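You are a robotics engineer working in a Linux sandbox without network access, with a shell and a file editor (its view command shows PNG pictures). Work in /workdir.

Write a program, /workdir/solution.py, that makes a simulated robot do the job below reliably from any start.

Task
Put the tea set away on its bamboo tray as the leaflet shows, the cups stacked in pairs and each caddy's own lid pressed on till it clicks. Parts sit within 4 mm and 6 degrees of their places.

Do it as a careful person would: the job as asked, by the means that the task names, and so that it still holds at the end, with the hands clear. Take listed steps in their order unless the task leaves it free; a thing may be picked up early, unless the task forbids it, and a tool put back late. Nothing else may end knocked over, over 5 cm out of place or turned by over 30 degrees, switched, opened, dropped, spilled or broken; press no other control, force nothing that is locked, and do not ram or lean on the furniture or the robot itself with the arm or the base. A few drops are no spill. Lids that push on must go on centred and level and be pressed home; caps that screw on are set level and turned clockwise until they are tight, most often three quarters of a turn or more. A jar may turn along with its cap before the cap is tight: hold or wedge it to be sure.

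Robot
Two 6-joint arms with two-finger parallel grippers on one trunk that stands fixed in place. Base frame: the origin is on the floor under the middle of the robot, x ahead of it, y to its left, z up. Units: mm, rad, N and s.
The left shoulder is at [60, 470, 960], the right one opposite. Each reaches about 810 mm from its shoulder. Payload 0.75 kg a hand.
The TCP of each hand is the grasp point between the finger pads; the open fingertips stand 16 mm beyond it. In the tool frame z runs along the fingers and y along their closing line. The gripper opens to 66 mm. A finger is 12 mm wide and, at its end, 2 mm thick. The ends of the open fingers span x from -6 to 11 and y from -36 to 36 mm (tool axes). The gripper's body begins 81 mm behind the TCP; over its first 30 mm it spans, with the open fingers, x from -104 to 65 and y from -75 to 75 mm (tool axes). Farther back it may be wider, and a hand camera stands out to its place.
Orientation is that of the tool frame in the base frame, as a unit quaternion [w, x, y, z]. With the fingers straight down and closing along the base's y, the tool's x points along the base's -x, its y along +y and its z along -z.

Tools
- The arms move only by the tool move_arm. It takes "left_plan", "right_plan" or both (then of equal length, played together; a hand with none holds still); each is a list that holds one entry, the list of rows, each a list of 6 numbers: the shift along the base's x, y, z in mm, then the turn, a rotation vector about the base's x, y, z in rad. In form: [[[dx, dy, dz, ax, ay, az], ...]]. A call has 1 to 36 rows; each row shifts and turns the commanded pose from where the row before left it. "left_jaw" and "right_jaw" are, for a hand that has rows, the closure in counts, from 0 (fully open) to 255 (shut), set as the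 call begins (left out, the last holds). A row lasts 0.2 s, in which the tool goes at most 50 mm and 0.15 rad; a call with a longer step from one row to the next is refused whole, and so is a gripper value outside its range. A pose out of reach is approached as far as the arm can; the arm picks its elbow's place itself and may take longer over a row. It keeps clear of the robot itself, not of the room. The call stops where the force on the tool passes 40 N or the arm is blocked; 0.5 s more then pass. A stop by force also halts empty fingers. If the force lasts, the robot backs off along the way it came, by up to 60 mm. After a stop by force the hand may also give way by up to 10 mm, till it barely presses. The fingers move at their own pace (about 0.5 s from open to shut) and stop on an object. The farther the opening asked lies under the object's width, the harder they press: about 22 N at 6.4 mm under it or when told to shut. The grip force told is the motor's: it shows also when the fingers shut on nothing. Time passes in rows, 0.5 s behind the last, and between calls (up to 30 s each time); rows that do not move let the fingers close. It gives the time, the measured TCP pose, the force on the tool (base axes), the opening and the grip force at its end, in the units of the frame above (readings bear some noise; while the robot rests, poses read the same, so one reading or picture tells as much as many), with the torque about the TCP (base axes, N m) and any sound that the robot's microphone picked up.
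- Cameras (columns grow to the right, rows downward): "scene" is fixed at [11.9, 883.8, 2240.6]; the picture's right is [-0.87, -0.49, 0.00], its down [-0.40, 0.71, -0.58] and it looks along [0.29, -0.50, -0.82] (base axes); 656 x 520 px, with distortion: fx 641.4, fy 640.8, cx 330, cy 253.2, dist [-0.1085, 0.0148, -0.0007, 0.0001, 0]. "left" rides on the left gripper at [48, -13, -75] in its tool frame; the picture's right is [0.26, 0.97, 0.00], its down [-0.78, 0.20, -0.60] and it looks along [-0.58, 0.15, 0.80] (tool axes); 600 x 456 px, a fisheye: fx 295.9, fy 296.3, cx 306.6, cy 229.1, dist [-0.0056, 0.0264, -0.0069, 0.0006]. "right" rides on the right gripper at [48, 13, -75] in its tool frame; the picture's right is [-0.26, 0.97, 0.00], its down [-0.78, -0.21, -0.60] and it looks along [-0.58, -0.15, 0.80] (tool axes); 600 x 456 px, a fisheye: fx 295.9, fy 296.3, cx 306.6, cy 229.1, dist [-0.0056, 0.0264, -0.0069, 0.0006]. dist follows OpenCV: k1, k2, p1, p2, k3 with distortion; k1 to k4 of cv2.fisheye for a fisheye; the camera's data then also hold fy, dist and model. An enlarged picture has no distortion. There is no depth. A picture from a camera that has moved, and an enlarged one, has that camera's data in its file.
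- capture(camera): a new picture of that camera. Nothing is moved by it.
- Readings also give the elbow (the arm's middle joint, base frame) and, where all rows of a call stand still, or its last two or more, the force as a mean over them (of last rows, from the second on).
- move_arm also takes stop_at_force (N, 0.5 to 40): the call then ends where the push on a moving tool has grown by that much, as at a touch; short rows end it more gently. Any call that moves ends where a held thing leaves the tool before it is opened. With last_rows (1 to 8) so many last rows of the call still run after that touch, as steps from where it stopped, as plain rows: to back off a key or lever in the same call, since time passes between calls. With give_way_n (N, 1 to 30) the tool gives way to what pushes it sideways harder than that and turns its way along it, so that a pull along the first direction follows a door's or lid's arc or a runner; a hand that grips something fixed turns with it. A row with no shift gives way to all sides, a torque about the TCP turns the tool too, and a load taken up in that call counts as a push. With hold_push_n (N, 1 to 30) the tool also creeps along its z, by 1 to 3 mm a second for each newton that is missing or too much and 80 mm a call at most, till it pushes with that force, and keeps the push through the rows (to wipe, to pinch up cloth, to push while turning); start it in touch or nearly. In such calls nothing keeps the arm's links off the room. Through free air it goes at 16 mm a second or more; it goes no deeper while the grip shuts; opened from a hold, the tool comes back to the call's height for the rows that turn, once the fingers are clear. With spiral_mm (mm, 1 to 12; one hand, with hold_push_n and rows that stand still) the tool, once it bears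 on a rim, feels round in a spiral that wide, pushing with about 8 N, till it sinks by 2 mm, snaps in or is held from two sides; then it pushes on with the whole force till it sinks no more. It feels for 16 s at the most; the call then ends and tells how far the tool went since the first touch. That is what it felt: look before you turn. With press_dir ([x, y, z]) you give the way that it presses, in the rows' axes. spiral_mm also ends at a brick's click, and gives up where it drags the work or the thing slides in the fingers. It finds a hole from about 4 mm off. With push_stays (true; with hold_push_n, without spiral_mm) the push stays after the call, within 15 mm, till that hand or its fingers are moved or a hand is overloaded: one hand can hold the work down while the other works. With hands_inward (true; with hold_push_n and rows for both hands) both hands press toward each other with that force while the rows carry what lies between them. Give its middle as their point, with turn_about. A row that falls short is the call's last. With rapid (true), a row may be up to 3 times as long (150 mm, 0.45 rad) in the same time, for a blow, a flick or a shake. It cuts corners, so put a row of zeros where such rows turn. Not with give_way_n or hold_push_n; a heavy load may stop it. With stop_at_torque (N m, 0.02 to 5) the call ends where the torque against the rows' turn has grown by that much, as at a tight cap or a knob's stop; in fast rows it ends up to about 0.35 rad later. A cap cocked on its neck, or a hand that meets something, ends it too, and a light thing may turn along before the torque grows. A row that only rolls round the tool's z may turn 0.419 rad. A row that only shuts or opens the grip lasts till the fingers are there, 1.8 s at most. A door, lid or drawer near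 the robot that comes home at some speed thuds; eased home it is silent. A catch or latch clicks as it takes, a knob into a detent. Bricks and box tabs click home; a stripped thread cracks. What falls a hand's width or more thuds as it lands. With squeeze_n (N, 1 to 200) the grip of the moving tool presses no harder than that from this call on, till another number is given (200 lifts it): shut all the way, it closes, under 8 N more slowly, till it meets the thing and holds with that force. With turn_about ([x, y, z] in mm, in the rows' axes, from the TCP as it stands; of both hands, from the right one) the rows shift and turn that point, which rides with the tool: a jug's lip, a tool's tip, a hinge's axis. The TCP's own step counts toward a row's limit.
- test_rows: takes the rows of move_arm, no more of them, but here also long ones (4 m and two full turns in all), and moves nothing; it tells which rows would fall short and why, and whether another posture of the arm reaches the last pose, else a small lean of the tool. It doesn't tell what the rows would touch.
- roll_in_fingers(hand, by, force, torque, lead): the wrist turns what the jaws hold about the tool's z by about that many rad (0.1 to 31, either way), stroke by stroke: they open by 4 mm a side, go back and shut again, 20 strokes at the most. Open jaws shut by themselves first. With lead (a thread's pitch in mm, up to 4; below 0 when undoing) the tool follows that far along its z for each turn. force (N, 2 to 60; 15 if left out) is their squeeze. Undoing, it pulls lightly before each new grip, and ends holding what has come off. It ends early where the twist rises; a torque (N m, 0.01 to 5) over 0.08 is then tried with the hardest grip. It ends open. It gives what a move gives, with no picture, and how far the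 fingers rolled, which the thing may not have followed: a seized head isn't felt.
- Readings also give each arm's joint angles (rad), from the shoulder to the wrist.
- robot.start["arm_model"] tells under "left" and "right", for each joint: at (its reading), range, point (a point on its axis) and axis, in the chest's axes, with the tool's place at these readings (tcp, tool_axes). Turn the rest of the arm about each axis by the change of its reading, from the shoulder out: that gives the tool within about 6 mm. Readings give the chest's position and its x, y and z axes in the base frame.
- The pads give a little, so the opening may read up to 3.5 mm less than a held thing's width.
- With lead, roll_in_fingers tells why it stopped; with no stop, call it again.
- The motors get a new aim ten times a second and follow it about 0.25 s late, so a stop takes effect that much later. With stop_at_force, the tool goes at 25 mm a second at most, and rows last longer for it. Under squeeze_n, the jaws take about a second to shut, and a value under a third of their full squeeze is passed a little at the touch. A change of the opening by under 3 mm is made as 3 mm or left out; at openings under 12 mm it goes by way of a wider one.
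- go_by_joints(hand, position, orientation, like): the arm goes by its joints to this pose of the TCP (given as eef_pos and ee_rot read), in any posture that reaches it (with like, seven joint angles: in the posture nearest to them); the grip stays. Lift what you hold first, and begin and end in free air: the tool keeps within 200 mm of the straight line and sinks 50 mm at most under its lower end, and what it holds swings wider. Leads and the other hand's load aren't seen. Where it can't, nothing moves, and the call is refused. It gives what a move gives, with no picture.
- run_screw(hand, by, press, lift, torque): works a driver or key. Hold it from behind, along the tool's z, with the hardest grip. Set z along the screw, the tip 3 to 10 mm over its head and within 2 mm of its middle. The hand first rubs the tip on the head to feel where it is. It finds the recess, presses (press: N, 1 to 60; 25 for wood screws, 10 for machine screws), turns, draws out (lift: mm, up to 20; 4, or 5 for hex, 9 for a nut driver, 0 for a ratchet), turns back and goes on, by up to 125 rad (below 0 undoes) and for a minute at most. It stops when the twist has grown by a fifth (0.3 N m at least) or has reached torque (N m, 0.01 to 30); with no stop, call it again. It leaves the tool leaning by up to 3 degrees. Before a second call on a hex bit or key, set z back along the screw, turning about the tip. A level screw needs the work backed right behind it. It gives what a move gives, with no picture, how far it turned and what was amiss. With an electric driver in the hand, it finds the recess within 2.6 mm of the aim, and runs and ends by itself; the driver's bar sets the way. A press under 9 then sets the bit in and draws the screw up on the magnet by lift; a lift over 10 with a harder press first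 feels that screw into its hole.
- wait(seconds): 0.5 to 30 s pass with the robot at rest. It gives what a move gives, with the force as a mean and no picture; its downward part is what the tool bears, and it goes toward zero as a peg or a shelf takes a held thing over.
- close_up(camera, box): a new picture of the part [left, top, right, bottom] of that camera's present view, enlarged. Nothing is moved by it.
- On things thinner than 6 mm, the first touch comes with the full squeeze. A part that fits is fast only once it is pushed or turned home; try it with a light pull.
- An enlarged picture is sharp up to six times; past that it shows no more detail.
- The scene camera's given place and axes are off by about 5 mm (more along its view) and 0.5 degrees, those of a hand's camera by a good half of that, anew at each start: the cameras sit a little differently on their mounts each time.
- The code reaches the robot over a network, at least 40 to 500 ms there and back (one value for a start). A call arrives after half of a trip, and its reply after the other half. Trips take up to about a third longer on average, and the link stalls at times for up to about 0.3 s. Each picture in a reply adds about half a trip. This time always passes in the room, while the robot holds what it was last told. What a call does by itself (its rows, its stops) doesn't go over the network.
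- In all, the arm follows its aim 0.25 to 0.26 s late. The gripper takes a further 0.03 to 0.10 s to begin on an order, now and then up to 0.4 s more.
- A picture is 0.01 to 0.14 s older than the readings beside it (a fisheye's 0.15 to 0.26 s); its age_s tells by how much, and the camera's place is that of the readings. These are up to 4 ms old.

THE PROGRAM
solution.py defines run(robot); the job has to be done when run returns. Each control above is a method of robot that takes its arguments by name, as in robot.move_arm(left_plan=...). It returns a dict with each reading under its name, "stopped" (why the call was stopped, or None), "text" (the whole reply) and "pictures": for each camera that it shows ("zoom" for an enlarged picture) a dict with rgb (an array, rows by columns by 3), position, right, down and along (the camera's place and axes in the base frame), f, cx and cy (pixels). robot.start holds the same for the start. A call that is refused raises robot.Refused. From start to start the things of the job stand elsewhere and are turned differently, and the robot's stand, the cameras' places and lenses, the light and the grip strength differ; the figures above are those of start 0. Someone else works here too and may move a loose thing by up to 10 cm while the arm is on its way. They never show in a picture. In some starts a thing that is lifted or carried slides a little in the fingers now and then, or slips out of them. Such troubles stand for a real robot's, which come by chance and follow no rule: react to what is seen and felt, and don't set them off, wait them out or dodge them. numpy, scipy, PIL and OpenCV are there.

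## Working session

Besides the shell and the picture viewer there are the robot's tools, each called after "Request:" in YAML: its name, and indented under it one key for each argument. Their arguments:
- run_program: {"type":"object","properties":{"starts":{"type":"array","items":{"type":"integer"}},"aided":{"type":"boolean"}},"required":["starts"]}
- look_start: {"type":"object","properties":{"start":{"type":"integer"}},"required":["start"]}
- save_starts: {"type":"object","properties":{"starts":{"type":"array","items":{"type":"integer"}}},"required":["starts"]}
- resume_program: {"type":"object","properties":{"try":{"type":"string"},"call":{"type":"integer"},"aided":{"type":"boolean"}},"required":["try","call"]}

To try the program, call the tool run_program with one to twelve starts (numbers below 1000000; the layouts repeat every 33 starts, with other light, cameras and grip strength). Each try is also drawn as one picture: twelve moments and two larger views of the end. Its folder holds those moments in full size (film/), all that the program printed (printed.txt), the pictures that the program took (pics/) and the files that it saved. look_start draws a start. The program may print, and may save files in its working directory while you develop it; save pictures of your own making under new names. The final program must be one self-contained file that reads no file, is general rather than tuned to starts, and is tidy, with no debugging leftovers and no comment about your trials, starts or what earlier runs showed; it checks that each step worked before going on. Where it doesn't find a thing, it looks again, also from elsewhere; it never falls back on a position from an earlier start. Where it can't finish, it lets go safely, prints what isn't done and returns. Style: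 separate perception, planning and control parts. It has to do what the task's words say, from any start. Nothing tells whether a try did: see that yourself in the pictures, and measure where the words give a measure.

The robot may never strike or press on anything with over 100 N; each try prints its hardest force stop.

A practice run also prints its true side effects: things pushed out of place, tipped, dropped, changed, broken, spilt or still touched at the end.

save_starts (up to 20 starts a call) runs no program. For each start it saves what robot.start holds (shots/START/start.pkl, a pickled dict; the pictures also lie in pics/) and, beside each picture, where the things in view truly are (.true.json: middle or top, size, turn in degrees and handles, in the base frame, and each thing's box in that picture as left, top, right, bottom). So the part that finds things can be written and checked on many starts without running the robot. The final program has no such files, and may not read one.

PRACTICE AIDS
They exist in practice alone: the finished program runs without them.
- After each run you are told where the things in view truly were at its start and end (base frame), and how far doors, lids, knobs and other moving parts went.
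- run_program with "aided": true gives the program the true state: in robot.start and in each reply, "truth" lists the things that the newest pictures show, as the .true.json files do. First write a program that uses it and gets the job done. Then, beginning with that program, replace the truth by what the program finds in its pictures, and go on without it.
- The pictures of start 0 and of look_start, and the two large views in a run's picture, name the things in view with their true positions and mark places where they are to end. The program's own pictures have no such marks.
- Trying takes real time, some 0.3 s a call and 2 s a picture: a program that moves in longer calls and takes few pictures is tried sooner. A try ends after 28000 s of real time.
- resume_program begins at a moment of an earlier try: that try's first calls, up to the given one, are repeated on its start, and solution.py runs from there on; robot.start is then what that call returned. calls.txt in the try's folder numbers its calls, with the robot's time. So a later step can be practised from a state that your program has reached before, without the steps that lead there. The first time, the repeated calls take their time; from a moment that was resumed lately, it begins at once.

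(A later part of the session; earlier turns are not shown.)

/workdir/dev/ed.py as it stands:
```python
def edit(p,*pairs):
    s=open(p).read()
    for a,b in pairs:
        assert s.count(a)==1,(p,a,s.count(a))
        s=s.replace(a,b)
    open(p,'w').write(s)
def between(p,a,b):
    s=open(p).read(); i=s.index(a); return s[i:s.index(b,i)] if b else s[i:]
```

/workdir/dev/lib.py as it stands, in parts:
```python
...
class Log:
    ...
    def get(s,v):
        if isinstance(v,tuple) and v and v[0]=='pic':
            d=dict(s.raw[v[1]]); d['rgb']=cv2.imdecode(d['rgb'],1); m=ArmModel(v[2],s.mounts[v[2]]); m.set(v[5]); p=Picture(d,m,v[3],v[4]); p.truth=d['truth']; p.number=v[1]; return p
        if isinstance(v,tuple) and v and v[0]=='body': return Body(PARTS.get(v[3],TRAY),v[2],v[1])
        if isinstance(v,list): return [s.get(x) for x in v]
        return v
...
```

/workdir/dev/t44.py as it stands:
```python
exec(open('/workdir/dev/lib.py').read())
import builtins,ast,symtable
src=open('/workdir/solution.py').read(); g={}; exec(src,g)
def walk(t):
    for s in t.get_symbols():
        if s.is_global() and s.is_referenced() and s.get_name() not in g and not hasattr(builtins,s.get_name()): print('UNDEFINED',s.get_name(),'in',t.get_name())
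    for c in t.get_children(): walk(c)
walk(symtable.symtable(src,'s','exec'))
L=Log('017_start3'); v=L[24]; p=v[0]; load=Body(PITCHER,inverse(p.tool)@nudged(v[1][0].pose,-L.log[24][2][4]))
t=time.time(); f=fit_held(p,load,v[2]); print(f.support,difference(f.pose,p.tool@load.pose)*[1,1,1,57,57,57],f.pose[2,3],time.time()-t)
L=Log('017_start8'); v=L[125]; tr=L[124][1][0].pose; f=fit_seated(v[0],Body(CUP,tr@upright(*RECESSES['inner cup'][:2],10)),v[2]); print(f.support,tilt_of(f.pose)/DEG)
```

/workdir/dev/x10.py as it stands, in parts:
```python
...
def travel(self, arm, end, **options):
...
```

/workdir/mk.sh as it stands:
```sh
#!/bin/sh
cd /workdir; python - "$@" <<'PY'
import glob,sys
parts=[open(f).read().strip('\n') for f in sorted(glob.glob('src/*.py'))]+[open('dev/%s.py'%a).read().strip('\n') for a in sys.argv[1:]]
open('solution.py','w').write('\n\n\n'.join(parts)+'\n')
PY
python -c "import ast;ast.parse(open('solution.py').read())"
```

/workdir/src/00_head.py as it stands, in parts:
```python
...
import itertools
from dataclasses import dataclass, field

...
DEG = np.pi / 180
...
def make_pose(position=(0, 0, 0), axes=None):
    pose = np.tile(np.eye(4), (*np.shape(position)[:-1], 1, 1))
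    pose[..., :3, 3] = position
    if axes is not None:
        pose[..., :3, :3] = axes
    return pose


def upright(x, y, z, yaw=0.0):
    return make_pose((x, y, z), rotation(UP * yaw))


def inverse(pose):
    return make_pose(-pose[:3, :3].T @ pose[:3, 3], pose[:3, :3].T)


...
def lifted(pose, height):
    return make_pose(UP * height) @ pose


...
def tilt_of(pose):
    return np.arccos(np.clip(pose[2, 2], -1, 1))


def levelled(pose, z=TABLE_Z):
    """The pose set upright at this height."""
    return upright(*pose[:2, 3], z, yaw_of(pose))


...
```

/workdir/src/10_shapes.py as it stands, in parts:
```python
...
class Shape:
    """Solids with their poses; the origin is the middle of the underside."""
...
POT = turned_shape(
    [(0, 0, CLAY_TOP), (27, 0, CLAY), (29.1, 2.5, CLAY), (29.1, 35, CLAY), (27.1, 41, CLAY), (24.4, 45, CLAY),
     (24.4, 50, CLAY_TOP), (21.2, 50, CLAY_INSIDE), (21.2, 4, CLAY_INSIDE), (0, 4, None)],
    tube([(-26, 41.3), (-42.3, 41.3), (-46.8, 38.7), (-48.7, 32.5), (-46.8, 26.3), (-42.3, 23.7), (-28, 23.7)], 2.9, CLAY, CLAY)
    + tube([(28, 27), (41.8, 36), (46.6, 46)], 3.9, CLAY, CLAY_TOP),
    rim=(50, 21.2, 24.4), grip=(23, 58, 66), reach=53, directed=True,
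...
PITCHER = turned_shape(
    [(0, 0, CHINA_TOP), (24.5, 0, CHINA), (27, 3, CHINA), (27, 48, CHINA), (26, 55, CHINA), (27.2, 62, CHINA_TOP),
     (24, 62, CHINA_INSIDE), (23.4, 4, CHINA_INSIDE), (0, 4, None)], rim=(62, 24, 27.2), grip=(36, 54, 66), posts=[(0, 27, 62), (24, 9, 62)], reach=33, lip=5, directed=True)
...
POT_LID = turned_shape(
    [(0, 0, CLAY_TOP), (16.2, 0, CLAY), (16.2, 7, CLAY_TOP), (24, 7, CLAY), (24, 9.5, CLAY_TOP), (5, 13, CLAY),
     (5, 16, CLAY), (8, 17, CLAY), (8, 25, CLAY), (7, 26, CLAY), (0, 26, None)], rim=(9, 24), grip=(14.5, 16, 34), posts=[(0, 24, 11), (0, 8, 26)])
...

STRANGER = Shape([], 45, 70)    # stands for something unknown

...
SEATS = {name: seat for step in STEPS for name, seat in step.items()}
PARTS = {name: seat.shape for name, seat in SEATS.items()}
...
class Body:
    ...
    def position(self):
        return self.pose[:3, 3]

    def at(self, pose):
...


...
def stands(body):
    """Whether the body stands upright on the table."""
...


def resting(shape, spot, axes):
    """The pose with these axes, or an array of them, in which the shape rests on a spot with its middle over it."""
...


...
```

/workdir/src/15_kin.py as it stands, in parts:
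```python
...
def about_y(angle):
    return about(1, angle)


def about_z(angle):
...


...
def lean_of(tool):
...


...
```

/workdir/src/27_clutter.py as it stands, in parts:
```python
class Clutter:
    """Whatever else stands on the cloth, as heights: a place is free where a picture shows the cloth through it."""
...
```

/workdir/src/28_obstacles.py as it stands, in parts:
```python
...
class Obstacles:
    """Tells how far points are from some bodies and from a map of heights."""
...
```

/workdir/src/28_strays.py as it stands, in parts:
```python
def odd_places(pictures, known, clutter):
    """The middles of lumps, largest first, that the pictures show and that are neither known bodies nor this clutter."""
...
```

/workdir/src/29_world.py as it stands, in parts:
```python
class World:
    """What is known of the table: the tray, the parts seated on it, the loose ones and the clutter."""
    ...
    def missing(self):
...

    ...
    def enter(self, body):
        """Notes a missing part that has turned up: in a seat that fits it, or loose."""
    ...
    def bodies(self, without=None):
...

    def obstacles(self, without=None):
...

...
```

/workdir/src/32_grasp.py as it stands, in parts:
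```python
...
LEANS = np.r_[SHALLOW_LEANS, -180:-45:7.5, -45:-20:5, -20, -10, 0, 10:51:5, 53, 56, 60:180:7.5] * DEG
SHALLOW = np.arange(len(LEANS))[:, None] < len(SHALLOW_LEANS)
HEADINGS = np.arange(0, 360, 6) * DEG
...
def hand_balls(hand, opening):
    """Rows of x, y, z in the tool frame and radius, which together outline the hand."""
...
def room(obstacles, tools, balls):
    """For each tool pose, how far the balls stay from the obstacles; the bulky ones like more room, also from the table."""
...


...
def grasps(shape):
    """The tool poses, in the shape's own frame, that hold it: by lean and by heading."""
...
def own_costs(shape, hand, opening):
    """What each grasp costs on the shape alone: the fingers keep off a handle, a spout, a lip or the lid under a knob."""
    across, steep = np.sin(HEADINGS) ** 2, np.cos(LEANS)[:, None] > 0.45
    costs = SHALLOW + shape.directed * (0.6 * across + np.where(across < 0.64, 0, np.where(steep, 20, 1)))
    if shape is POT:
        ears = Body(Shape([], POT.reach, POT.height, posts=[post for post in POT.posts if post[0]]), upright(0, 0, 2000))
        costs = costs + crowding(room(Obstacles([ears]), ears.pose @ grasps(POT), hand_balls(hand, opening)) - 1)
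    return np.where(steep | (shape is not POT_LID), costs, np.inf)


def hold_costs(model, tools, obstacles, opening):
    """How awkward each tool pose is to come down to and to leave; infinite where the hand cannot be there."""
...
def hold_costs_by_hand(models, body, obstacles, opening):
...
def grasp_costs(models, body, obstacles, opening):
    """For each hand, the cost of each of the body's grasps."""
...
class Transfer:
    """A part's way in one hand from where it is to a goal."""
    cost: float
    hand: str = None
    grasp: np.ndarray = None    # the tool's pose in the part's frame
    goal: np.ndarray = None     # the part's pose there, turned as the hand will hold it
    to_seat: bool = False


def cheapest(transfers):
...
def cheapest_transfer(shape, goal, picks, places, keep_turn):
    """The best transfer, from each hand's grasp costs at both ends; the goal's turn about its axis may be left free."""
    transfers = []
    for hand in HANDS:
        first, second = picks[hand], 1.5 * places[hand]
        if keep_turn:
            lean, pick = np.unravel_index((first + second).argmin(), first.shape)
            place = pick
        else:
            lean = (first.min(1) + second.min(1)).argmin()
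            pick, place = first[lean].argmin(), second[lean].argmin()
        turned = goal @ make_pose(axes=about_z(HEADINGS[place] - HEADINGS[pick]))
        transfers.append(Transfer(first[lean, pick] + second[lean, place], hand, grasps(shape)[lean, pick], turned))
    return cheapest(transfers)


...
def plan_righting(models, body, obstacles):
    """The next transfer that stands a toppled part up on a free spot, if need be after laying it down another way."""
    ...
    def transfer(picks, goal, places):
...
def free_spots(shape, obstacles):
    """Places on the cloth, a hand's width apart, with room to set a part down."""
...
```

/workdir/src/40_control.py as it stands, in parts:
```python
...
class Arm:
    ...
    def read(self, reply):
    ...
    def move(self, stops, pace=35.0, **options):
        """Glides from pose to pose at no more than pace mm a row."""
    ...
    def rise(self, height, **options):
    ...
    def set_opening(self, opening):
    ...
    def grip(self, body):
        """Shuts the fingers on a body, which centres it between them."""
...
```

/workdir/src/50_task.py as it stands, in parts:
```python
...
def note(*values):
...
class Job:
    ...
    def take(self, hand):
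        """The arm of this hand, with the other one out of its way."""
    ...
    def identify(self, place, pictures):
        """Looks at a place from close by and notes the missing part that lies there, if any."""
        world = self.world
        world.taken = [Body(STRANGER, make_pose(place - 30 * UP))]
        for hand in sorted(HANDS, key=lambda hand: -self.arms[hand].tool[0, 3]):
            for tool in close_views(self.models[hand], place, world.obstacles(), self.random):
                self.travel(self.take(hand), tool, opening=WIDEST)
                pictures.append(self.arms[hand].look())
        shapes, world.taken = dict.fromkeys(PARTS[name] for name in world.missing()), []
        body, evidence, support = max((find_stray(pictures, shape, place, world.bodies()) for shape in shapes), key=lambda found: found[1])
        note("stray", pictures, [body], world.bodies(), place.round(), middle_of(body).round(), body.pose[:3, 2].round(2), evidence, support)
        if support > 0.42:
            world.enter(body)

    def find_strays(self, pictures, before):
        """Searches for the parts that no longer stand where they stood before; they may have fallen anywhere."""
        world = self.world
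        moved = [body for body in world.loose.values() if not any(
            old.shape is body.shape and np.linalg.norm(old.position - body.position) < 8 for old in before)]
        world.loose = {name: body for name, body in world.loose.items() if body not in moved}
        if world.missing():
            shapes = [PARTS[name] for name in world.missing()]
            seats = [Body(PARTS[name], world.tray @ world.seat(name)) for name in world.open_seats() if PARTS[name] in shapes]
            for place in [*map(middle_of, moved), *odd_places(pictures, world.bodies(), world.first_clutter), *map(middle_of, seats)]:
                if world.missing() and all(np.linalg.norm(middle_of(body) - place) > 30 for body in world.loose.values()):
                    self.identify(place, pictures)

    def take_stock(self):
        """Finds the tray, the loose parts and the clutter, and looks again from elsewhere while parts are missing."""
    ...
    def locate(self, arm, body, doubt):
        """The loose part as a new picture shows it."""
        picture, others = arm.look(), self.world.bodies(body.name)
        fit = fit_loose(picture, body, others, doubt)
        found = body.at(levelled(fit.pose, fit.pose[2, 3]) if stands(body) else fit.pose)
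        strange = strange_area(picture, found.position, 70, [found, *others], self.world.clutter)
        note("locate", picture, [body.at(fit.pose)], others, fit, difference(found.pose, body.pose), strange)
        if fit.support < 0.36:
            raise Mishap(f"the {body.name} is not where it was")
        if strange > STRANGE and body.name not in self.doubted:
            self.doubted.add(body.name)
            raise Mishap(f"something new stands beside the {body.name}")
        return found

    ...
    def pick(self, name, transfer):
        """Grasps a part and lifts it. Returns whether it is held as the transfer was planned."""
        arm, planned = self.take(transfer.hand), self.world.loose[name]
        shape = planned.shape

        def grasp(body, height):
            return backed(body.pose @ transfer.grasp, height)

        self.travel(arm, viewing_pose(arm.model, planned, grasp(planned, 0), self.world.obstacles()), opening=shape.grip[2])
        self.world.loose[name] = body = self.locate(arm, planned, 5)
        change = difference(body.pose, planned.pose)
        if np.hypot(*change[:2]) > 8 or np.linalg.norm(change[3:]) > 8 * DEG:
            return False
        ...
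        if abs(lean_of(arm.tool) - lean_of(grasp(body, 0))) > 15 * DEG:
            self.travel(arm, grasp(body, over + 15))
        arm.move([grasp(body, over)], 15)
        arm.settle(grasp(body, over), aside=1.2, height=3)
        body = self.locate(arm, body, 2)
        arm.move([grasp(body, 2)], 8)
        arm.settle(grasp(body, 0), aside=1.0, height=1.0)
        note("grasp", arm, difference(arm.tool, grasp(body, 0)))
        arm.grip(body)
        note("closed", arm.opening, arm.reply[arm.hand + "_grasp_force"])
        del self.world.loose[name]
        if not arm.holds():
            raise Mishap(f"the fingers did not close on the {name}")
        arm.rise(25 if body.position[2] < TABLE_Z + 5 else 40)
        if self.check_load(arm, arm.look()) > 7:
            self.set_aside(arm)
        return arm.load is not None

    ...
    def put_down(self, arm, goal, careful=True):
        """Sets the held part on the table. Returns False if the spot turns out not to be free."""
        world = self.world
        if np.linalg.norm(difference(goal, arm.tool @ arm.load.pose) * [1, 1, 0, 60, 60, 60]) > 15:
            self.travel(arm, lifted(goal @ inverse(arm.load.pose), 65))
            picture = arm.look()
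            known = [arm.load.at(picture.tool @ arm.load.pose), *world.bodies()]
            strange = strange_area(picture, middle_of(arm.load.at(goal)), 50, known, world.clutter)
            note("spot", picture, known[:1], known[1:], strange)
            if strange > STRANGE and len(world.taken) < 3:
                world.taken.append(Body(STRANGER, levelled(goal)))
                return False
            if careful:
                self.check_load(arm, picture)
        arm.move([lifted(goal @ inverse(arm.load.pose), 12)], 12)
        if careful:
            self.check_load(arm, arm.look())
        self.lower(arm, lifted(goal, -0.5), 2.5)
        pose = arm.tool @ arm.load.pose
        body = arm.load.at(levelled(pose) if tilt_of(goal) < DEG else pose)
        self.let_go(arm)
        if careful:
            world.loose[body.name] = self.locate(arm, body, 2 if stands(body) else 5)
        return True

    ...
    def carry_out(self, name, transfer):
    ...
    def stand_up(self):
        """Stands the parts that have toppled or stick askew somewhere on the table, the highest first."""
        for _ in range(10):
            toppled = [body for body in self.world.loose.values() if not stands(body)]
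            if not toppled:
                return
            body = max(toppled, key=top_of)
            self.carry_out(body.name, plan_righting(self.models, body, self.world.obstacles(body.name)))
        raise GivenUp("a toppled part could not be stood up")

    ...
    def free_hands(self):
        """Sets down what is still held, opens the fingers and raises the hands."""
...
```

```bash
cd /workdir && cat > /tmp/e.py <<'E'
exec(open('/workdir/dev/ed.py').read())
edit('src/00_head.py',('from dataclasses import dataclass, field','from dataclasses import dataclass, replace'))
edit('src/10_shapes.py',('''STRANGER = Shape''','''# Toppled, these two are better held elsewhere: the pot by its neck, clear of handle and spout, and its lid by the edge.
OTHER_GRIPS = {POT: [replace(POT, grip=(44.5, 48.8, 62))], POT_LID: [replace(POT_LID, grip=(5, 48, 62))]}
STRANGER = Shape'''))
edit('src/32_grasp.py',
('''    if shape is POT:
''','''    if shape.solids is POT.solids:
'''),
('''    hand: str = None
    grasp: np.ndarray''','''    hand: str = None
    shape: Shape = None         # the part's shape, with the grip to use
    grasp: np.ndarray'''),
('''hand, grasps(shape)[lean, pick], turned))''','''hand, shape, grasps(shape)[lean, pick], turned))'''),
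)
edit('src/50_task.py',
('''        arm, planned = self.take(transfer.hand), self.world.loose[name]
        shape = planned.shape
''','''        arm, planned, shape = self.take(transfer.hand), self.world.loose[name], transfer.shape
'''),
('''        arm.grip(body)
''','''        arm.grip(Body(shape, body.pose, name))
'''),
('''        body = arm.load.at(levelled(pose) if tilt_of(goal) < DEG else pose)
''','''        body = Body(PARTS[arm.load.name], levelled(pose) if tilt_of(goal) < DEG else pose, arm.load.name)
'''),
('''        if fit.support < 0.36:
''','''        if fit.support < (0.33 if stands(body) else 0.22):
'''),
('''        if support > 0.42:
            world.enter(body)''','''        if evidence > 70:
            world.enter(body)'''),
('''            self.carry_out(body.name, plan_righting(self.models, body, self.world.obstacles(body.name)))
''','''            shapes, obstacles = [body.shape, *OTHER_GRIPS.get(body.shape, ())], self.world.obstacles(body.name)
            self.carry_out(body.name, cheapest(plan_righting(self.models, Body(shape, body.pose), obstacles) for shape in shapes))
'''),
('''            for place in [*map(middle_of, moved), *odd_places(pictures, world.bodies(), world.first_clutter), *map(middle_of, seats)]:
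''','''            lost = [body for body in before if body.shape in shapes]
            odd = odd_places(pictures, world.bodies(), world.first_clutter)
            for place in [*map(middle_of, moved), *odd, *map(middle_of, lost + seats)]:
'''))
E
python /tmp/e.py; grep -n "field(" src/*.py; cat > dev/t77.py <<'E'
exec(open('/workdir/dev/lib.py').read())
import time
np.set_printoptions(precision=2,suppress=True,linewidth=170)
L=Log('024_start102')
for i in (11,29):
    v=L[i]; pics=v[0]; bodies=v[1]
    models={p.model.hand:p.model for p in pics}
    clutter=Clutter(pics,bodies)
    pot=[b for b in bodies if b.name=='pot'][0]; print(pot.pose[:3,:3].round(2).T)
    obst=Obstacles([b for b in bodies if b is not pot],clutter)
    def show(body):
        out=[]
        for sh in [body.shape,*OTHER_GRIPS[body.shape]]:
            t0=time.time(); t=plan_righting(models,Body(sh,body.pose),obst)
            out.append('inf' if t.hand is None else '%s cost %.1f pick lean %.0f roll %.2f put lean %.0f tilt %.0f (%.0fs)'%(t.hand,t.cost,lean_of(body.pose@t.grasp)/DEG,(body.pose@t.grasp)[2,1],lean_of(t.goal@t.grasp)/DEG,tilt_of(t.goal)/DEG,time.time()-t0))
        print(out)
    show(pot)
for head in range(0,360,60):
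    for roll in (0,30):
        show(Body(POT,resting(POT,np.r_[pot.position[:2],740],about_z(head*DEG)@about_y(np.pi/2)@about_z((90+roll)*DEG))))
for head in range(0,360,90):
    ax=about_z(head*DEG)@about_y(135*DEG); show(Body(POT_LID,make_pose(np.r_[pot.position[:2],740+24],ax)))
E
python dev/t77.py
```

```text
[[-0.23  0.81  0.54]
 [-0.17  0.51 -0.84]
 [-0.96 -0.29  0.02]]
['left cost 11.5 pick lean 6 roll -0.46 put lean 7 tilt 90 (5s)', 'left cost 11.9 pick lean 6 roll -0.46 put lean 7 tilt 90 (5s)']
[[ 1.   -0.01 -0.  ]
 [-0.    0.03 -1.  ]
 [ 0.01  1.    0.03]]
['inf', 'inf']
['inf', 'inf']
['left cost 9.4 pick lean -30 roll -0.50 put lean 60 tilt 0 (2s)', 'left cost 12.0 pick lean 0 roll -0.50 put lean 0 tilt 90 (6s)']
['inf', 'inf']
['left cost 7.9 pick lean -45 roll -0.50 put lean 45 tilt 0 (2s)', 'left cost 8.3 pick lean -45 roll -0.50 put lean 45 tilt 0 (1s)']
['inf', 'inf']
['left cost 11.5 pick lean 0 roll 0.50 put lean 0 tilt 90 (4s)', 'left cost 11.9 pick lean 0 roll 0.50 put lean 0 tilt 90 (5s)']
['inf', 'inf']
['left cost 8.4 pick lean 45 roll 0.50 put lean -45 tilt 0 (2s)', 'left cost 9.6 pick lean 38 roll 0.50 put lean -52 tilt 0 (1s)']
['inf', 'inf']
['left cost 10.8 pick lean -30 roll -0.41 put lean 60 tilt 0 (2s)', 'left cost 13.7 pick lean 0 roll 0.41 put lean 0 tilt 90 (5s)']
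['inf', 'inf']
['left cost 11.8 pick lean 8 roll -0.50 put lean 8 tilt 90 (6s)', 'left cost 12.3 pick lean 8 roll -0.50 put lean 8 tilt 90 (5s)']
['inf', 'left cost 10.9 pick lean -23 roll -0.07 put lean 23 tilt 90 (8s)']
['inf', 'left cost 10.5 pick lean 30 roll 0.00 put lean -15 tilt 90 (10s)']
['inf', 'left cost 10.5 pick lean 30 roll 0.00 put lean -15 tilt 90 (9s)']
['inf', 'left cost 10.7 pick lean -22 roll 0.00 put lean 23 tilt 90 (9s)']
```

```bash
cd /workdir && cat > dev/t78.py <<'E'
exec(open('/workdir/dev/lib.py').read())
from dataclasses import replace
np.set_printoptions(precision=0,suppress=True,linewidth=200)
for low,op in ((44.5,62),(45.5,58),(46.5,58)):
    sh=replace(POT,grip=(low,48.8,op))
    ears = Body(Shape([], POT.reach, POT.height, posts=[post for post in POT.posts if post[0]]), upright(0, 0, 2000))
    r=room(Obstacles([ears]), ears.pose @ grasps(sh), hand_balls('left', op))
    print(low,op,HEADINGS[8:23]/DEG)
    for k in range(6,len(LEANS)):
        if abs(LEANS[k]/DEG) in (0,30,45) or round(LEANS[k]/DEG) in (60,-60): print('%4.0f'%(LEANS[k]/DEG),r[k,8:23].round(0))
E
python dev/t78.py
```

```text
44.5 62 [ 48.  54.  60.  66.  72.  78.  84.  90.  96. 102. 108. 114. 120. 126. 132.]
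 -60 [-1. -0. -1. -3.  0. -0. -0. -0.  0.  1.  1.  2.  3.  4.  5.]
 -45 [ 5.  4.  2.  0.  0.  2. -0. -0. -0.  1.  3.  4.  5.  7.  9.]
   0 [13. 10.  7.  3.  0. -0. -0. -0. -0. -0.  0.  3.  6.  9. 12.]
  45 [10.  8.  6.  4.  3.  2. -0. -0. -0.  2.  1.  1.  4.  6.  7.]
  60 [ 6.  5.  4.  3.  2.  1.  1. -0. -0. -0.  0. -2. -0.  0.  1.]
45.5 58 [ 48.  54.  60.  66.  72.  78.  84.  90.  96. 102. 108. 114. 120. 126. 132.]
 -60 [ 0. -0. -1. -2.  2.  1.  0.  0.  1.  1.  2.  3.  4.  4.  5.]
 -45 [6. 4. 3. 2. 2. 2. 0. 0. 1. 2. 3. 5. 6. 7. 9.]
   0 [13. 10.  7.  3.  1.  0.  0.  0.  0.  0.  1.  3.  7.  9. 12.]
  45 [10.  9.  7.  5.  4.  3.  1.  1.  1.  2.  3.  3.  5.  6.  8.]
  60 [ 7.  5.  5.  4.  3.  2.  2.  1.  1.  1.  1. -1. -0.  1.  2.]
46.5 58 [ 48.  54.  60.  66.  72.  78.  84.  90.  96. 102. 108. 114. 120. 126. 132.]
 -60 [ 1.  0. -1. -1.  2.  2.  2.  2.  2.  2.  3.  4.  4.  5.  6.]
 -45 [ 7.  5.  4.  3.  3.  3.  2.  2.  2.  3.  4.  5.  7.  8. 10.]
   0 [13. 10.  7.  4.  2.  2.  2.  2.  2.  2.  2.  4.  7. 10. 13.]
  45 [11.  9.  8.  6.  4.  3.  2.  2.  2.  3.  4.  4.  6.  7.  9.]
  60 [8. 6. 6. 5. 4. 3. 2. 2. 2. 2. 2. 0. 0. 2. 3.]
```

```bash
cd /workdir && cat > dev/t78.py <<'E'
exec(open('/workdir/dev/lib.py').read())
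np.set_printoptions(precision=1,suppress=True,linewidth=200)
L=Log('024_start102'); v=L[29]; pics=v[0]; bodies=v[1]
models={p.model.hand:p.model for p in pics}; clutter=Clutter(pics,bodies)
pot=[b for b in bodies if b.name=='pot'][0]; obst=Obstacles([b for b in bodies if b is not pot],clutter)
sh=OTHER_GRIPS[POT][0]; print(sh.grip,sh.posts,sh.solids is POT.solids)
own=own_costs(sh,'left',62)
for head in (0,90,180,270):
  b=Body(sh,resting(POT,np.r_[pot.position[:2],740],about_z(head*DEG)@about_y(np.pi/2)@about_z(90*DEG)))
  h=hold_costs_by_hand(models,b,obst,62)['left']
  print(head,np.isfinite(own).sum(),np.isfinite(h).sum(),np.isfinite(own+h).sum())
  for k in range(len(LEANS)):
    if np.isfinite(h[k]).any() and abs(LEANS[k])<65*DEG: print('  ',round(LEANS[k]/DEG),[(int(HEADINGS[j]/DEG+.5),round(float(h[k,j]),1),round(float(own[k,j]),1)) for j in np.flatnonzero(np.isfinite(h[k]))[[0,-1]]])
E
python dev/t78.py | cut -c1-150 | head -50
```

```text
(44.5, 48.8, 62) [(0, 29, 42), (0, 25, 50), (-34, 5, 45), (-41, 5, 45), (-48, 5, 43), (33, 6, 38), (40, 5, 46), (46, 5, 52)] True
0 1148 146 0
90 1148 260 0
   -60 [(66, 2.4, inf), (120, 3.2, inf)]
   -52 [(72, 2.2, inf), (120, 3.5, inf)]
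   -45 [(72, 2.8, inf), (120, 4.0, inf)]
   -40 [(72, 3.4, inf), (120, 4.4, inf)]
   -35 [(72, 4.0, inf), (120, 4.9, inf)]
   -30 [(78, 5.2, inf), (120, 8.2, inf)]
   45 [(246, 5.6, inf), (258, 5.5, inf)]
   50 [(246, 4.2, inf), (276, 5.0, inf)]
   53 [(246, 3.7, inf), (300, 6.2, inf)]
   56 [(246, 3.3, inf), (300, 4.7, inf)]
   60 [(246, 3.0, inf), (300, 3.8, inf)]
180 1148 174 0
   -60 [(60, 3.0, inf), (102, 1.6, inf)]
   -52 [(60, 4.0, inf), (96, 1.7, inf)]
   -45 [(72, 5.2, inf), (84, 3.2, inf)]
   53 [(258, 5.6, inf), (276, 3.8, inf)]
   56 [(240, 6.6, inf), (276, 2.6, inf)]
   60 [(240, 4.3, inf), (282, 2.6, inf)]
270 1148 236 0
   -60 [(84, 2.6, inf), (114, 3.1, inf)]
   -52 [(96, 2.4, inf), (114, 3.6, inf)]
   -45 [(108, 3.8, inf), (114, 4.4, inf)]
   50 [(282, 3.8, inf), (300, 6.9, inf)]
   53 [(276, 2.6, inf), (300, 4.5, inf)]
   56 [(270, 2.6, inf), (300, 3.8, inf)]
   60 [(270, 1.8, inf), (300, 3.4, inf)]
```

```bash
cd /workdir && cat > /tmp/e.py <<'E'
exec(open('/workdir/dev/ed.py').read())
edit('src/10_shapes.py',('grip=(44.5, 48.8, 62)','grip=(45.5, 48.8, 60)'))
edit('src/32_grasp.py',
('''    costs = SHALLOW + shape.directed * (''','''    costs = SHALLOW + (shape in (POT, PITCHER)) * ('''),
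('''ears.pose @ grasps(POT), hand_balls(hand, opening)) - 1)''','''ears.pose @ grasps(shape), hand_balls(hand, opening)) - (shape is POT))'''))
E
python /tmp/e.py; python dev/t77.py | head -20
```

```text
[[-0.23  0.81  0.54]
 [-0.17  0.51 -0.84]
 [-0.96 -0.29  0.02]]
['left cost 11.5 pick lean 6 roll -0.46 put lean 7 tilt 90 (5s)', 'left cost 6.1 pick lean -44 roll 0.06 put lean 45 tilt 0 (2s)']
[[ 1.   -0.01 -0.  ]
 [-0.    0.03 -1.  ]
 [ 0.01  1.    0.03]]
['inf', 'left cost 7.8 pick lean 48 roll -0.21 put lean -40 tilt 0 (1s)']
['inf', 'inf']
['left cost 9.4 pick lean -30 roll -0.50 put lean 60 tilt 0 (2s)', 'left cost 11.8 pick lean 0 roll -0.50 put lean 0 tilt 90 (6s)']
['inf', 'left cost 7.9 pick lean 55 roll 0.21 put lean -35 tilt 0 (1s)']
['left cost 7.9 pick lean -45 roll -0.50 put lean 45 tilt 0 (1s)', 'left cost 6.1 pick lean -45 roll -0.21 put lean 45 tilt 0 (1s)']
['inf', 'left cost 7.7 pick lean 50 roll -0.41 put lean -40 tilt 0 (1s)']
['left cost 11.5 pick lean 0 roll 0.50 put lean 0 tilt 90 (5s)', 'left cost 8.1 pick lean 50 roll -0.21 put lean -40 tilt 0 (1s)']
['inf', 'left cost 10.1 pick lean -30 roll 0.10 put lean 60 tilt 0 (1s)']
['left cost 8.4 pick lean 45 roll 0.50 put lean -45 tilt 0 (1s)', 'left cost 8.1 pick lean 38 roll 0.31 put lean -52 tilt 0 (1s)']
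['inf', 'left cost 7.7 pick lean -45 roll 0.31 put lean 45 tilt 0 (2s)']
['left cost 10.8 pick lean -30 roll -0.41 put lean 60 tilt 0 (2s)', 'left cost 6.5 pick lean -45 roll -0.10 put lean 45 tilt 0 (2s)']
['inf', 'left cost 14.9 pick lean -22 roll 0.21 put lean -22 tilt 90 (6s)']
['left cost 11.8 pick lean 8 roll -0.50 put lean 8 tilt 90 (5s)', 'left cost 12.2 pick lean 8 roll -0.50 put lean 8 tilt 90 (5s)']
```

```bash
cd /workdir && cat > dev/x11.py <<'E'
# practice only: lays parts down or lets them fall tilted, then has them stood up again
def topple(self, name, r):
    for _ in range(4):
        body = self.world.loose[name]
        picks = grasp_costs(self.models, body, self.world.obstacles(name), body.shape.grip[2])
        picks = {h: np.where(np.abs(LEANS[:, None] - 32 * DEG) < 14 * DEG, p, p + 30) for h, p in picks.items()}
        t = cheapest_transfer(body.shape, body.pose, picks, picks, True)
        if self.pick(name, t): break
    arm = self.arms[t.hand]; load = arm.load; obstacles = self.world.obstacles()
    squared = about_z(np.arctan2(load.pose[1, 0], load.pose[1, 1])); options = []
    for spot in [s for s in free_spots(load.shape, obstacles) if 350 < s[0] < 620]:
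        for tilt in (100, -100, 85, -85, 70, -70):
            goals = lifted(resting(load.shape, spot, about_z(HEADINGS) @ about_y(tilt * DEG) @ squared), 45 if 'lid' in name else 12)
            costs = hold_costs(arm.model, goals @ inverse(load.pose), obstacles, 66)
            options += [(abs(tilt) / 30 + r.uniform(0, 2) - np.linalg.norm(spot - body.position) / 200, k, g) for k, (c, g) in enumerate(zip(costs, goals)) if c < 5]
    goal = max(options, key=lambda o: o[0])[2]
    self.travel(arm, lifted(goal @ inverse(load.pose), 40)); arm.move([goal @ inverse(load.pose)], 12)
    arm.set_opening(min(66, arm.opening + 14)); arm.load = None; arm.rise(70)
    note("dev topple", name, goal[:3, 3].round(), tilt_of(goal) / DEG)
def work(self):
    self.take_stock()
    r = np.random.default_rng(int(self.world.tray[0, 3] * 10) + SEED)
    for name in NAMES[int(r.integers(len(NAMES)))]:
        topple(self, name, r); said = []
        for attempt in range(6):
            try:
                self.free_hands(); self.take_stock()
                said += ["%s at %.0f" % (b.name, tilt_of(b.pose) / DEG) for b in self.world.loose.values() if not stands(b)] + self.world.missing()
                self.stand_up(); break
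            except (Mishap, Stopped) as trouble:
                said.append(str(trouble)[:40]); note("mishap", str(trouble))
        print(name, said)
Job.work = work
World.undone = lambda self, names=SEATS: []
SEED = 0
NAMES = [["pot", "red lid", "pot lid"], ["infuser", "pot", "pot lid"], ["green lid", "pot", "pot lid"], ["green caddy", "pot", "pot lid"]]
E
./mk.sh h x11 && python dev/t44.py 2>&1 | grep -v "in top" | head -3
```

```text
0.5372235495819614 [  0.32  -0.1  -24.77   0.81   0.79   2.  ] 744.3977614427168 0.6462712287902832
0.774590118819244 10.178647399127877
```

Request:
run_program:
  starts: [106,107,108,109,110,111]
  aided: true

```text
start 106: the program crashed; ended at 749 s after 274 calls; force stops 0; side effects: none; picture: runs/025_start106/film.png
truly, at the start (base frame, mm): bamboo tea tray middle [543.0, 45.0, 753.0], turned -90.0 degrees; small clay pot middle [598.0, 352.0, 765.0], turned -11.0 degrees; steel infuser middle [480.0, 360.0, 759.0], turned 71.0 degrees; clay pot lid middle [520.0, 261.0, 753.0], turned -122.0 degrees; small pitcher middle [381.0, 176.0, 771.0], turned 20.0 degrees; tasting cup middle [650.0, 246.0, 756.0], turned -92.0 degrees; tasting cup middle [325.0, 72.0, 756.0], turned -63.0 degrees; tasting cup middle [403.0, 72.0, 756.0], turned -34.0 degrees; tasting cup middle [397.0, -64.0, 756.0], turned 70.0 degrees; green caddy middle [671.0, 157.0, 771.0], turned -98.0 degrees; red caddy middle [691.0, -193.0, 771.0], turned -144.0 degrees; green caddy lid middle [519.0, -229.0, 748.0], turned -45.0 degrees; red caddy lid middle [499.0, -140.0, 748.0], turned 21.0 degrees; battery candle middle [438.0, 465.0, 775.0], turned -90.0 degrees; candle cup middle [423.0, 535.0, 757.0], turned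 -90.0 degrees
truly, at the end (base frame, mm): bamboo tea tray middle [543.0, 45.0, 753.0], turned -90.0 degrees; small clay pot middle [620.0, 410.0, 765.0], turned -115.0 degrees; steel infuser middle [480.0, 360.0, 759.0], turned 71.0 degrees; clay pot lid middle [549.0, 288.0, 753.0], turned 171.0 degrees; small pitcher middle [381.0, 176.0, 771.0], turned 20.0 degrees; tasting cup middle [650.0, 246.0, 756.0], turned -92.0 degrees; tasting cup middle [325.0, 72.0, 756.0], turned -63.0 degrees; tasting cup middle [403.0, 72.0, 756.0], turned -34.0 degrees; tasting cup middle [397.0, -64.0, 756.0], turned 70.0 degrees; green caddy middle [671.0, 157.0, 771.0], turned -98.0 degrees; red caddy middle [691.0, -193.0, 771.0], turned -144.0 degrees; green caddy lid middle [520.0, -231.0, 748.0], turned 16.0 degrees; red caddy lid middle [499.0, -140.0, 748.0], turned 21.0 degrees; battery candle middle [438.0, 465.0, 775.0], turned -90.0 degrees; gourd finial middle [358.0, 575.0, 759.0], turned -90.0 degrees
green lid ['green lid at 89']
pot []
pot lid []
The tea set is put away.
Traceback (most recent call last):
  File "solution.py", line 2459, in run
    pickle.dump(dict(log=LOG, raw=RAW, moves=MOVES, mounts=mounts), open('log.pkl', 'wb'))
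    ~~~~~~~~~~~^^^^^^^^^^^^^^^^^^^^^^^^^^^^^^^^^^^^^^^^^^^^^^^^^^^^^^^^^^^^^^^^^^^^^^^^^^^
_pickle.PicklingError: Can't pickle <class '<run_path>.Shape'>: import of module '<run_path>' failed

start 107: the program crashed; ended at 768 s after 296 calls; force stops 0; side effects: none; picture: runs/025_start107/film.png
truly, at the start (base frame, mm): bamboo tea tray middle [493.0, -5.0, 753.0], turned -90.0 degrees; small clay pot middle [602.0, 172.0, 765.0], turned 173.0 degrees; steel infuser middle [312.0, 227.0, 759.0], turned -8.0 degrees; clay pot lid middle [530.0, 339.0, 753.0], turned 174.0 degrees; small pitcher middle [356.0, 144.0, 771.0], turned 127.0 degrees; tasting cup middle [482.0, 186.0, 756.0], turned -10.0 degrees; tasting cup middle [353.0, -45.0, 756.0], turned 98.0 degrees; tasting cup middle [331.0, -126.0, 756.0], turned 49.0 degrees; tasting cup middle [320.0, -233.0, 756.0], turned 90.0 degrees; green caddy middle [615.0, 73.0, 771.0], turned -174.0 degrees; red caddy middle [628.0, -267.0, 771.0], turned -148.0 degrees; green caddy lid middle [616.0, -124.0, 748.0], turned -7.0 degrees; red caddy lid middle [416.0, -211.0, 748.0], turned 100.0 degrees; battery candle middle [388.0, 415.0, 775.0], turned -90.0 degrees; candle cup middle [373.0, 485.0, 757.0], turned -90.0 degrees
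truly, at the end (base frame, mm): bamboo tea tray middle [493.0, -5.0, 753.0], turned -90.0 degrees; small clay pot middle [632.0, 198.0, 765.0], turned 19.0 degrees; steel infuser middle [312.0, 227.0, 759.0], turned -8.0 degrees; clay pot lid middle [565.0, 334.0, 753.0], turned 4.0 degrees; small pitcher middle [356.0, 144.0, 771.0], turned 127.0 degrees; tasting cup middle [482.0, 186.0, 756.0], turned -10.0 degrees; tasting cup middle [353.0, -45.0, 756.0], turned 98.0 degrees; tasting cup middle [331.0, -126.0, 756.0], turned 49.0 degrees; tasting cup middle [320.0, -233.0, 756.0], turned 90.0 degrees; green caddy middle [615.0, 73.0, 771.0], turned -174.0 degrees; red caddy middle [628.0, -267.0, 771.0], turned -148.0 degrees; green caddy lid middle [616.0, -124.0, 748.0], turned -7.0 degrees; red caddy lid middle [437.0, -274.0, 748.0], turned -113.0 degrees; battery candle middle [388.0, 415.0, 775.0], turned -90.0 degrees; gourd finial middle [308.0, 525.0, 759.0], turned -90.0 degrees; candle cup middle [373.0, 485.0, 757.0], turned -90.0 degrees
pot []
red lid ['red lid at 179']
pot lid []
The tea set is put away.
Traceback (most recent call last):
  File "solution.py", line 2459, in run
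    pickle.dump(dict(log=LOG, raw=RAW, moves=MOVES, mounts=mounts), open('log.pkl', 'wb'))
    ~~~~~~~~~~~^^^^^^^^^^^^^^^^^^^^^^^^^^^^^^^^^^^^^^^^^^^^^^^^^^^^^^^^^^^^^^^^^^^^^^^^^^^
_pickle.PicklingError: Can't pickle <class '<run_path>.Shape'>: import of module '<run_path>' failed

start 108: the program ran to its end; ended at 196 s after 66 calls; force stops 0; side effects: none; picture: runs/025_start108/film.png
truly, at the start (base frame, mm): bamboo tea tray middle [543.0, -55.0, 753.0], turned -90.0 degrees; small clay pot middle [397.0, 37.0, 765.0], turned 95.0 degrees; steel infuser middle [547.0, 116.0, 759.0], turned -3.0 degrees; clay pot lid middle [492.0, 305.0, 753.0], turned 102.0 degrees; small pitcher middle [327.0, 259.0, 771.0], turned -79.0 degrees; tasting cup middle [356.0, 180.0, 756.0], turned -30.0 degrees; tasting cup middle [550.0, 217.0, 756.0], turned 4.0 degrees; tasting cup middle [413.0, -73.0, 756.0], turned 123.0 degrees; tasting cup middle [365.0, -206.0, 756.0], turned -18.0 degrees; green caddy middle [602.0, -266.0, 771.0], turned 90.0 degrees; red caddy middle [512.0, -287.0, 771.0], turned -88.0 degrees; green caddy lid middle [434.0, -310.0, 748.0], turned -77.0 degrees; red caddy lid middle [727.0, -334.0, 748.0], turned 108.0 degrees; battery candle middle [438.0, 365.0, 775.0], turned -90.0 degrees; candle cup middle [423.0, 435.0, 757.0], turned -90.0 degrees; gourd finial middle [358.0, 475.0, 759.0], turned -90.0 degrees
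truly, at the end (base frame, mm): bamboo tea tray middle [543.0, -55.0, 753.0], turned -90.0 degrees; small clay pot middle [397.0, 37.0, 765.0], turned 95.0 degrees; steel infuser middle [547.0, 116.0, 759.0], turned -3.0 degrees; clay pot lid middle [492.0, 305.0, 753.0], turned 102.0 degrees; small pitcher middle [327.0, 259.0, 771.0], turned -79.0 degrees; tasting cup middle [356.0, 180.0, 756.0], turned -30.0 degrees; tasting cup middle [550.0, 217.0, 756.0], turned 4.0 degrees; tasting cup middle [413.0, -73.0, 756.0], turned 123.0 degrees; tasting cup middle [365.0, -206.0, 756.0], turned -18.0 degrees; green caddy middle [602.0, -266.0, 771.0], turned 90.0 degrees; red caddy middle [512.0, -287.0, 771.0], turned -88.0 degrees; green caddy lid middle [472.0, -371.0, 748.0], turned -76.0 degrees; red caddy lid middle [727.0, -334.0, 748.0], turned 108.0 degrees; gourd finial middle [358.0, 475.0, 759.0], turned -90.0 degrees; battery candle middle [438.0, 365.0, 775.0], turned -90.0 degrees; candle cup middle [423.0, 435.0, 757.0], turned -90.0 degrees
, in pick
    body = self.locate(arm, body, 2)
  File "solution.py", line 2054, in locate
    raise Mishap(f"the {body.name} is not where it was")
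<run_path>.Mishap: the green lid is not where it was

calls 66 pics 30 cpu 32 MB 268

start 109: the program crashed; ended at 417 s after 149 calls; force stops 0; side effects: none; picture: runs/025_start109/film.png
truly, at the start (base frame, mm): bamboo tea tray middle [459.0, -96.0, 753.0], turned -88.0 degrees; small clay pot middle [541.0, 204.0, 765.0], turned 98.0 degrees; steel infuser middle [599.0, 93.0, 759.0], turned 88.0 degrees; clay pot lid middle [307.0, 52.0, 753.0], turned 144.0 degrees; small pitcher middle [305.0, 136.0, 771.0], turned 159.0 degrees; tasting cup middle [388.0, 145.0, 756.0], turned 177.0 degrees; tasting cup middle [318.0, -170.0, 756.0], turned -124.0 degrees; tasting cup middle [314.0, -272.0, 756.0], turned 15.0 degrees; green caddy middle [580.0, -325.0, 771.0], turned 116.0 degrees; red caddy middle [492.0, -348.0, 771.0], turned 122.0 degrees; green caddy lid middle [678.0, -393.0, 748.0], turned -46.0 degrees; red caddy lid middle [409.0, -293.0, 748.0], turned 130.0 degrees; battery candle middle [388.0, 315.0, 775.0], turned -90.0 degrees; candle cup middle [373.0, 385.0, 757.0], turned -90.0 degrees; leaflet middle [784.0, -42.0, 873.0], turned -80.0 degrees
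truly, at the end (base frame, mm): bamboo tea tray middle [459.0, -96.0, 753.0], turned -88.0 degrees; small clay pot middle [610.0, 248.0, 765.0], turned 95.0 degrees; steel infuser middle [535.0, 93.0, 759.0], turned 108.0 degrees; clay pot lid middle [307.0, 52.0, 753.0], turned 144.0 degrees; small pitcher middle [305.0, 136.0, 771.0], turned 159.0 degrees; tasting cup middle [388.0, 145.0, 756.0], turned 177.0 degrees; tasting cup middle [318.0, -170.0, 756.0], turned -124.0 degrees; tasting cup middle [608.0, -177.0, 756.0], turned -173.0 degrees; tasting cup middle [314.0, -272.0, 756.0], turned 15.0 degrees; green caddy middle [580.0, -325.0, 771.0], turned 116.0 degrees; red caddy middle [492.0, -348.0, 771.0], turned 122.0 degrees; green caddy lid middle [678.0, -393.0, 748.0], turned -46.0 degrees; red caddy lid middle [409.0, -293.0, 748.0], turned 130.0 degrees; battery candle middle [388.0, 315.0, 775.0], turned -90.0 degrees; lantern roof middle [528.0, 390.0, 772.0], turned -80.0 degrees; candle cup middle [373.0, 385.0, 757.0], turned -90.0 degrees
infuser ['infuser at 82']
                        ~~~~~~~~~~~^^^^^^^^^^^^^^^^^
  File "solution.py", line 2054, in locate
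    raise Mishap(f"the {body.name} is not where it was")
<run_path>.Mishap: the pot is not where it was

Traceback (most recent call last):
  File "solution.py", line 2459, in run
    pickle.dump(dict(log=LOG, raw=RAW, moves=MOVES, mounts=mounts), open('log.pkl', 'wb'))
    ~~~~~~~~~~~^^^^^^^^^^^^^^^^^^^^^^^^^^^^^^^^^^^^^^^^^^^^^^^^^^^^^^^^^^^^^^^^^^^^^^^^^^^
_pickle.PicklingError: Can't pickle <class '<run_path>.Shape'>: import of module '<run_path>' failed

start 110: the program crashed; ended at 3776 s after 1295 calls; force stops 0; side effects: none; picture: runs/025_start110/film.png
truly, at the start (base frame, mm): bamboo tea tray middle [493.0, -3.0, 753.0], turned -80.0 degrees; small clay pot middle [315.0, 241.0, 765.0], turned 50.0 degrees; steel infuser middle [325.0, 374.0, 759.0], turned -4.0 degrees; clay pot lid middle [602.0, 228.0, 753.0], turned 101.0 degrees; small pitcher middle [560.0, 334.0, 771.0], turned 165.0 degrees; tasting cup middle [293.0, 142.0, 756.0], turned -94.0 degrees; tasting cup middle [305.0, 61.0, 756.0], turned 60.0 degrees; tasting cup middle [281.0, -121.0, 756.0], turned 91.0 degrees; tasting cup middle [439.0, -213.0, 756.0], turned -111.0 degrees; green caddy middle [612.0, -208.0, 771.0], turned -75.0 degrees; red caddy middle [588.0, -298.0, 771.0], turned -108.0 degrees; green caddy lid middle [539.0, -198.0, 748.0], turned -35.0 degrees; red caddy lid middle [339.0, -34.0, 748.0], turned -3.0 degrees; battery candle middle [388.0, 415.0, 775.0], turned -90.0 degrees
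truly, at the end (base frame, mm): bamboo tea tray middle [493.0, -3.0, 753.0], turned -80.0 degrees; small clay pot middle [391.0, 213.0, 765.0], turned -12.0 degrees; steel infuser middle [325.0, 374.0, 759.0], turned -4.0 degrees; clay pot lid middle [476.0, 259.0, 755.0], turned -54.0 degrees; small pitcher middle [560.0, 334.0, 771.0], turned 165.0 degrees; tasting cup middle [293.0, 142.0, 756.0], turned -94.0 degrees; tasting cup middle [305.0, 61.0, 756.0], turned 60.0 degrees; tasting cup middle [281.0, -121.0, 756.0], turned 91.0 degrees; tasting cup middle [439.0, -213.0, 756.0], turned -111.0 degrees; green caddy middle [612.0, -208.0, 771.0], turned -75.0 degrees; red caddy middle [588.0, -298.0, 771.0], turned -108.0 degrees; green caddy lid middle [539.0, -198.0, 748.0], turned -35.0 degrees; red caddy lid middle [329.0, -215.0, 748.0], turned -57.0 degrees; battery candle middle [388.0, 415.0, 775.0], turned -90.0 degrees; gourd finial middle [308.0, 525.0, 759.0], turned -90.0 degrees; candle cup middle [373.0, 485.0, 757.0], turned -90.0 degrees
pot ['pot at 89']
red lid ['red lid at 179', 'the fingers did not close on the red lid', 'red lid at 90', 'the fingers did not close on the red lid', 'red lid at 90', 'the fingers did not close on the red lid', 'red lid at 90', 'the fingers did not close on the red lid', 'red lid at 90', 'the fingers did not close on the red lid', 'red lid at 90', 'the fingers did not close on the red lid']
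pot lid ['pot lid at 180', 'red lid at 90', 'the fingers did not close on the red lid', 'pot lid at 179', 'red lid at 91', 'the pot lid is not where it was', 'pot lid at 137', 'the pot lid is not where it was', 'pot lid at 137', 'the pot lid is not where it was', 'pot lid at 136', 'the pot lid is not where it was', 'pot lid at 136', 'the pot lid is not where it was']
The tea set is put away.
Traceback (most recent call last):
  File "solution.py", line 2459, in run
    pickle.dump(dict(log=LOG, raw=RAW, moves=MOVES, mounts=mounts), open('log.pkl', 'wb'))
    ~~~~~~~~~~~^^^^^^^^^^^^^^^^^^^^^^^^^^^^^^^^^^^^^^^^^^^^^^^^^^^^^^^^^^^^^^^^^^^^^^^^^^^
_pickle.PicklingError: Can't pickle <class '<run_path>.Shape'>: import of module '<run_path>' failed

start 111: the program ran to its end; ended at 370 s after 135 calls; force stops 0; side effects: tea caddy red lid on the floor; picture: runs/025_start111/film.png
truly, at the start (base frame, mm): bamboo tea tray middle [520.0, -65.0, 753.0], turned -84.0 degrees; small clay pot middle [568.0, 287.0, 765.0], turned 155.0 degrees; steel infuser middle [387.0, 303.0, 759.0], turned 124.0 degrees; clay pot lid middle [436.0, 162.0, 753.0], turned 7.0 degrees; small pitcher middle [333.0, 193.0, 771.0], turned 53.0 degrees; tasting cup middle [319.0, 42.0, 756.0], turned -93.0 degrees; tasting cup middle [370.0, -145.0, 756.0], turned 0.0 degrees; tasting cup middle [303.0, -260.0, 756.0], turned 63.0 degrees; tasting cup middle [418.0, -289.0, 756.0], turned -136.0 degrees; green caddy middle [366.0, -366.0, 771.0], turned -171.0 degrees; red caddy middle [566.0, -324.0, 771.0], turned -35.0 degrees; green caddy lid middle [584.0, -245.0, 748.0], turned -177.0 degrees; red caddy lid middle [292.0, -81.0, 748.0], turned -85.0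 degrees; battery candle middle [388.0, 365.0, 775.0], turned -90.0 degrees; candle cup middle [373.0, 435.0, 757.0], turned -90.0 degrees
truly, at the end (base frame, mm): bamboo tea tray middle [520.0, -65.0, 753.0], turned -84.0 degrees; small clay pot middle [616.0, 302.0, 765.0], turned 53.0 degrees; steel infuser middle [387.0, 303.0, 759.0], turned 124.0 degrees; clay pot lid middle [436.0, 162.0, 753.0], turned 7.0 degrees; small pitcher middle [333.0, 193.0, 771.0], turned 53.0 degrees; tasting cup middle [319.0, 42.0, 756.0], turned -93.0 degrees; tasting cup middle [370.0, -145.0, 756.0], turned 0.0 degrees; tasting cup middle [303.0, -260.0, 756.0], turned 63.0 degrees; tasting cup middle [418.0, -289.0, 756.0], turned -136.0 degrees; green caddy middle [366.0, -366.0, 771.0], turned -171.0 degrees; red caddy middle [566.0, -324.0, 771.0], turned -35.0 degrees; green caddy lid middle [584.0, -245.0, 748.0], turned -177.0 degrees; red caddy lid middle [532.0, -241.0, 23.0], turned -171.0 degrees; gourd finial middle [308.0, 475.0, 759.0], turned -90.0 degrees; battery candle middle [388.0, 365.0, 775.0], turned -90.0 degrees; candle cup middle [373.0, 435.0, 757.0], turned -90.0 degrees
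pot []
ne 1818, in send
    raise Stopped(self.reply["stopped"])
<run_path>.Stopped: stopped in row 1 (right hand): the arm was blocked (hand on the robot's body); the commanded pose is now the measured one

calls 135 pics 56 cpu 154 MB 330
```

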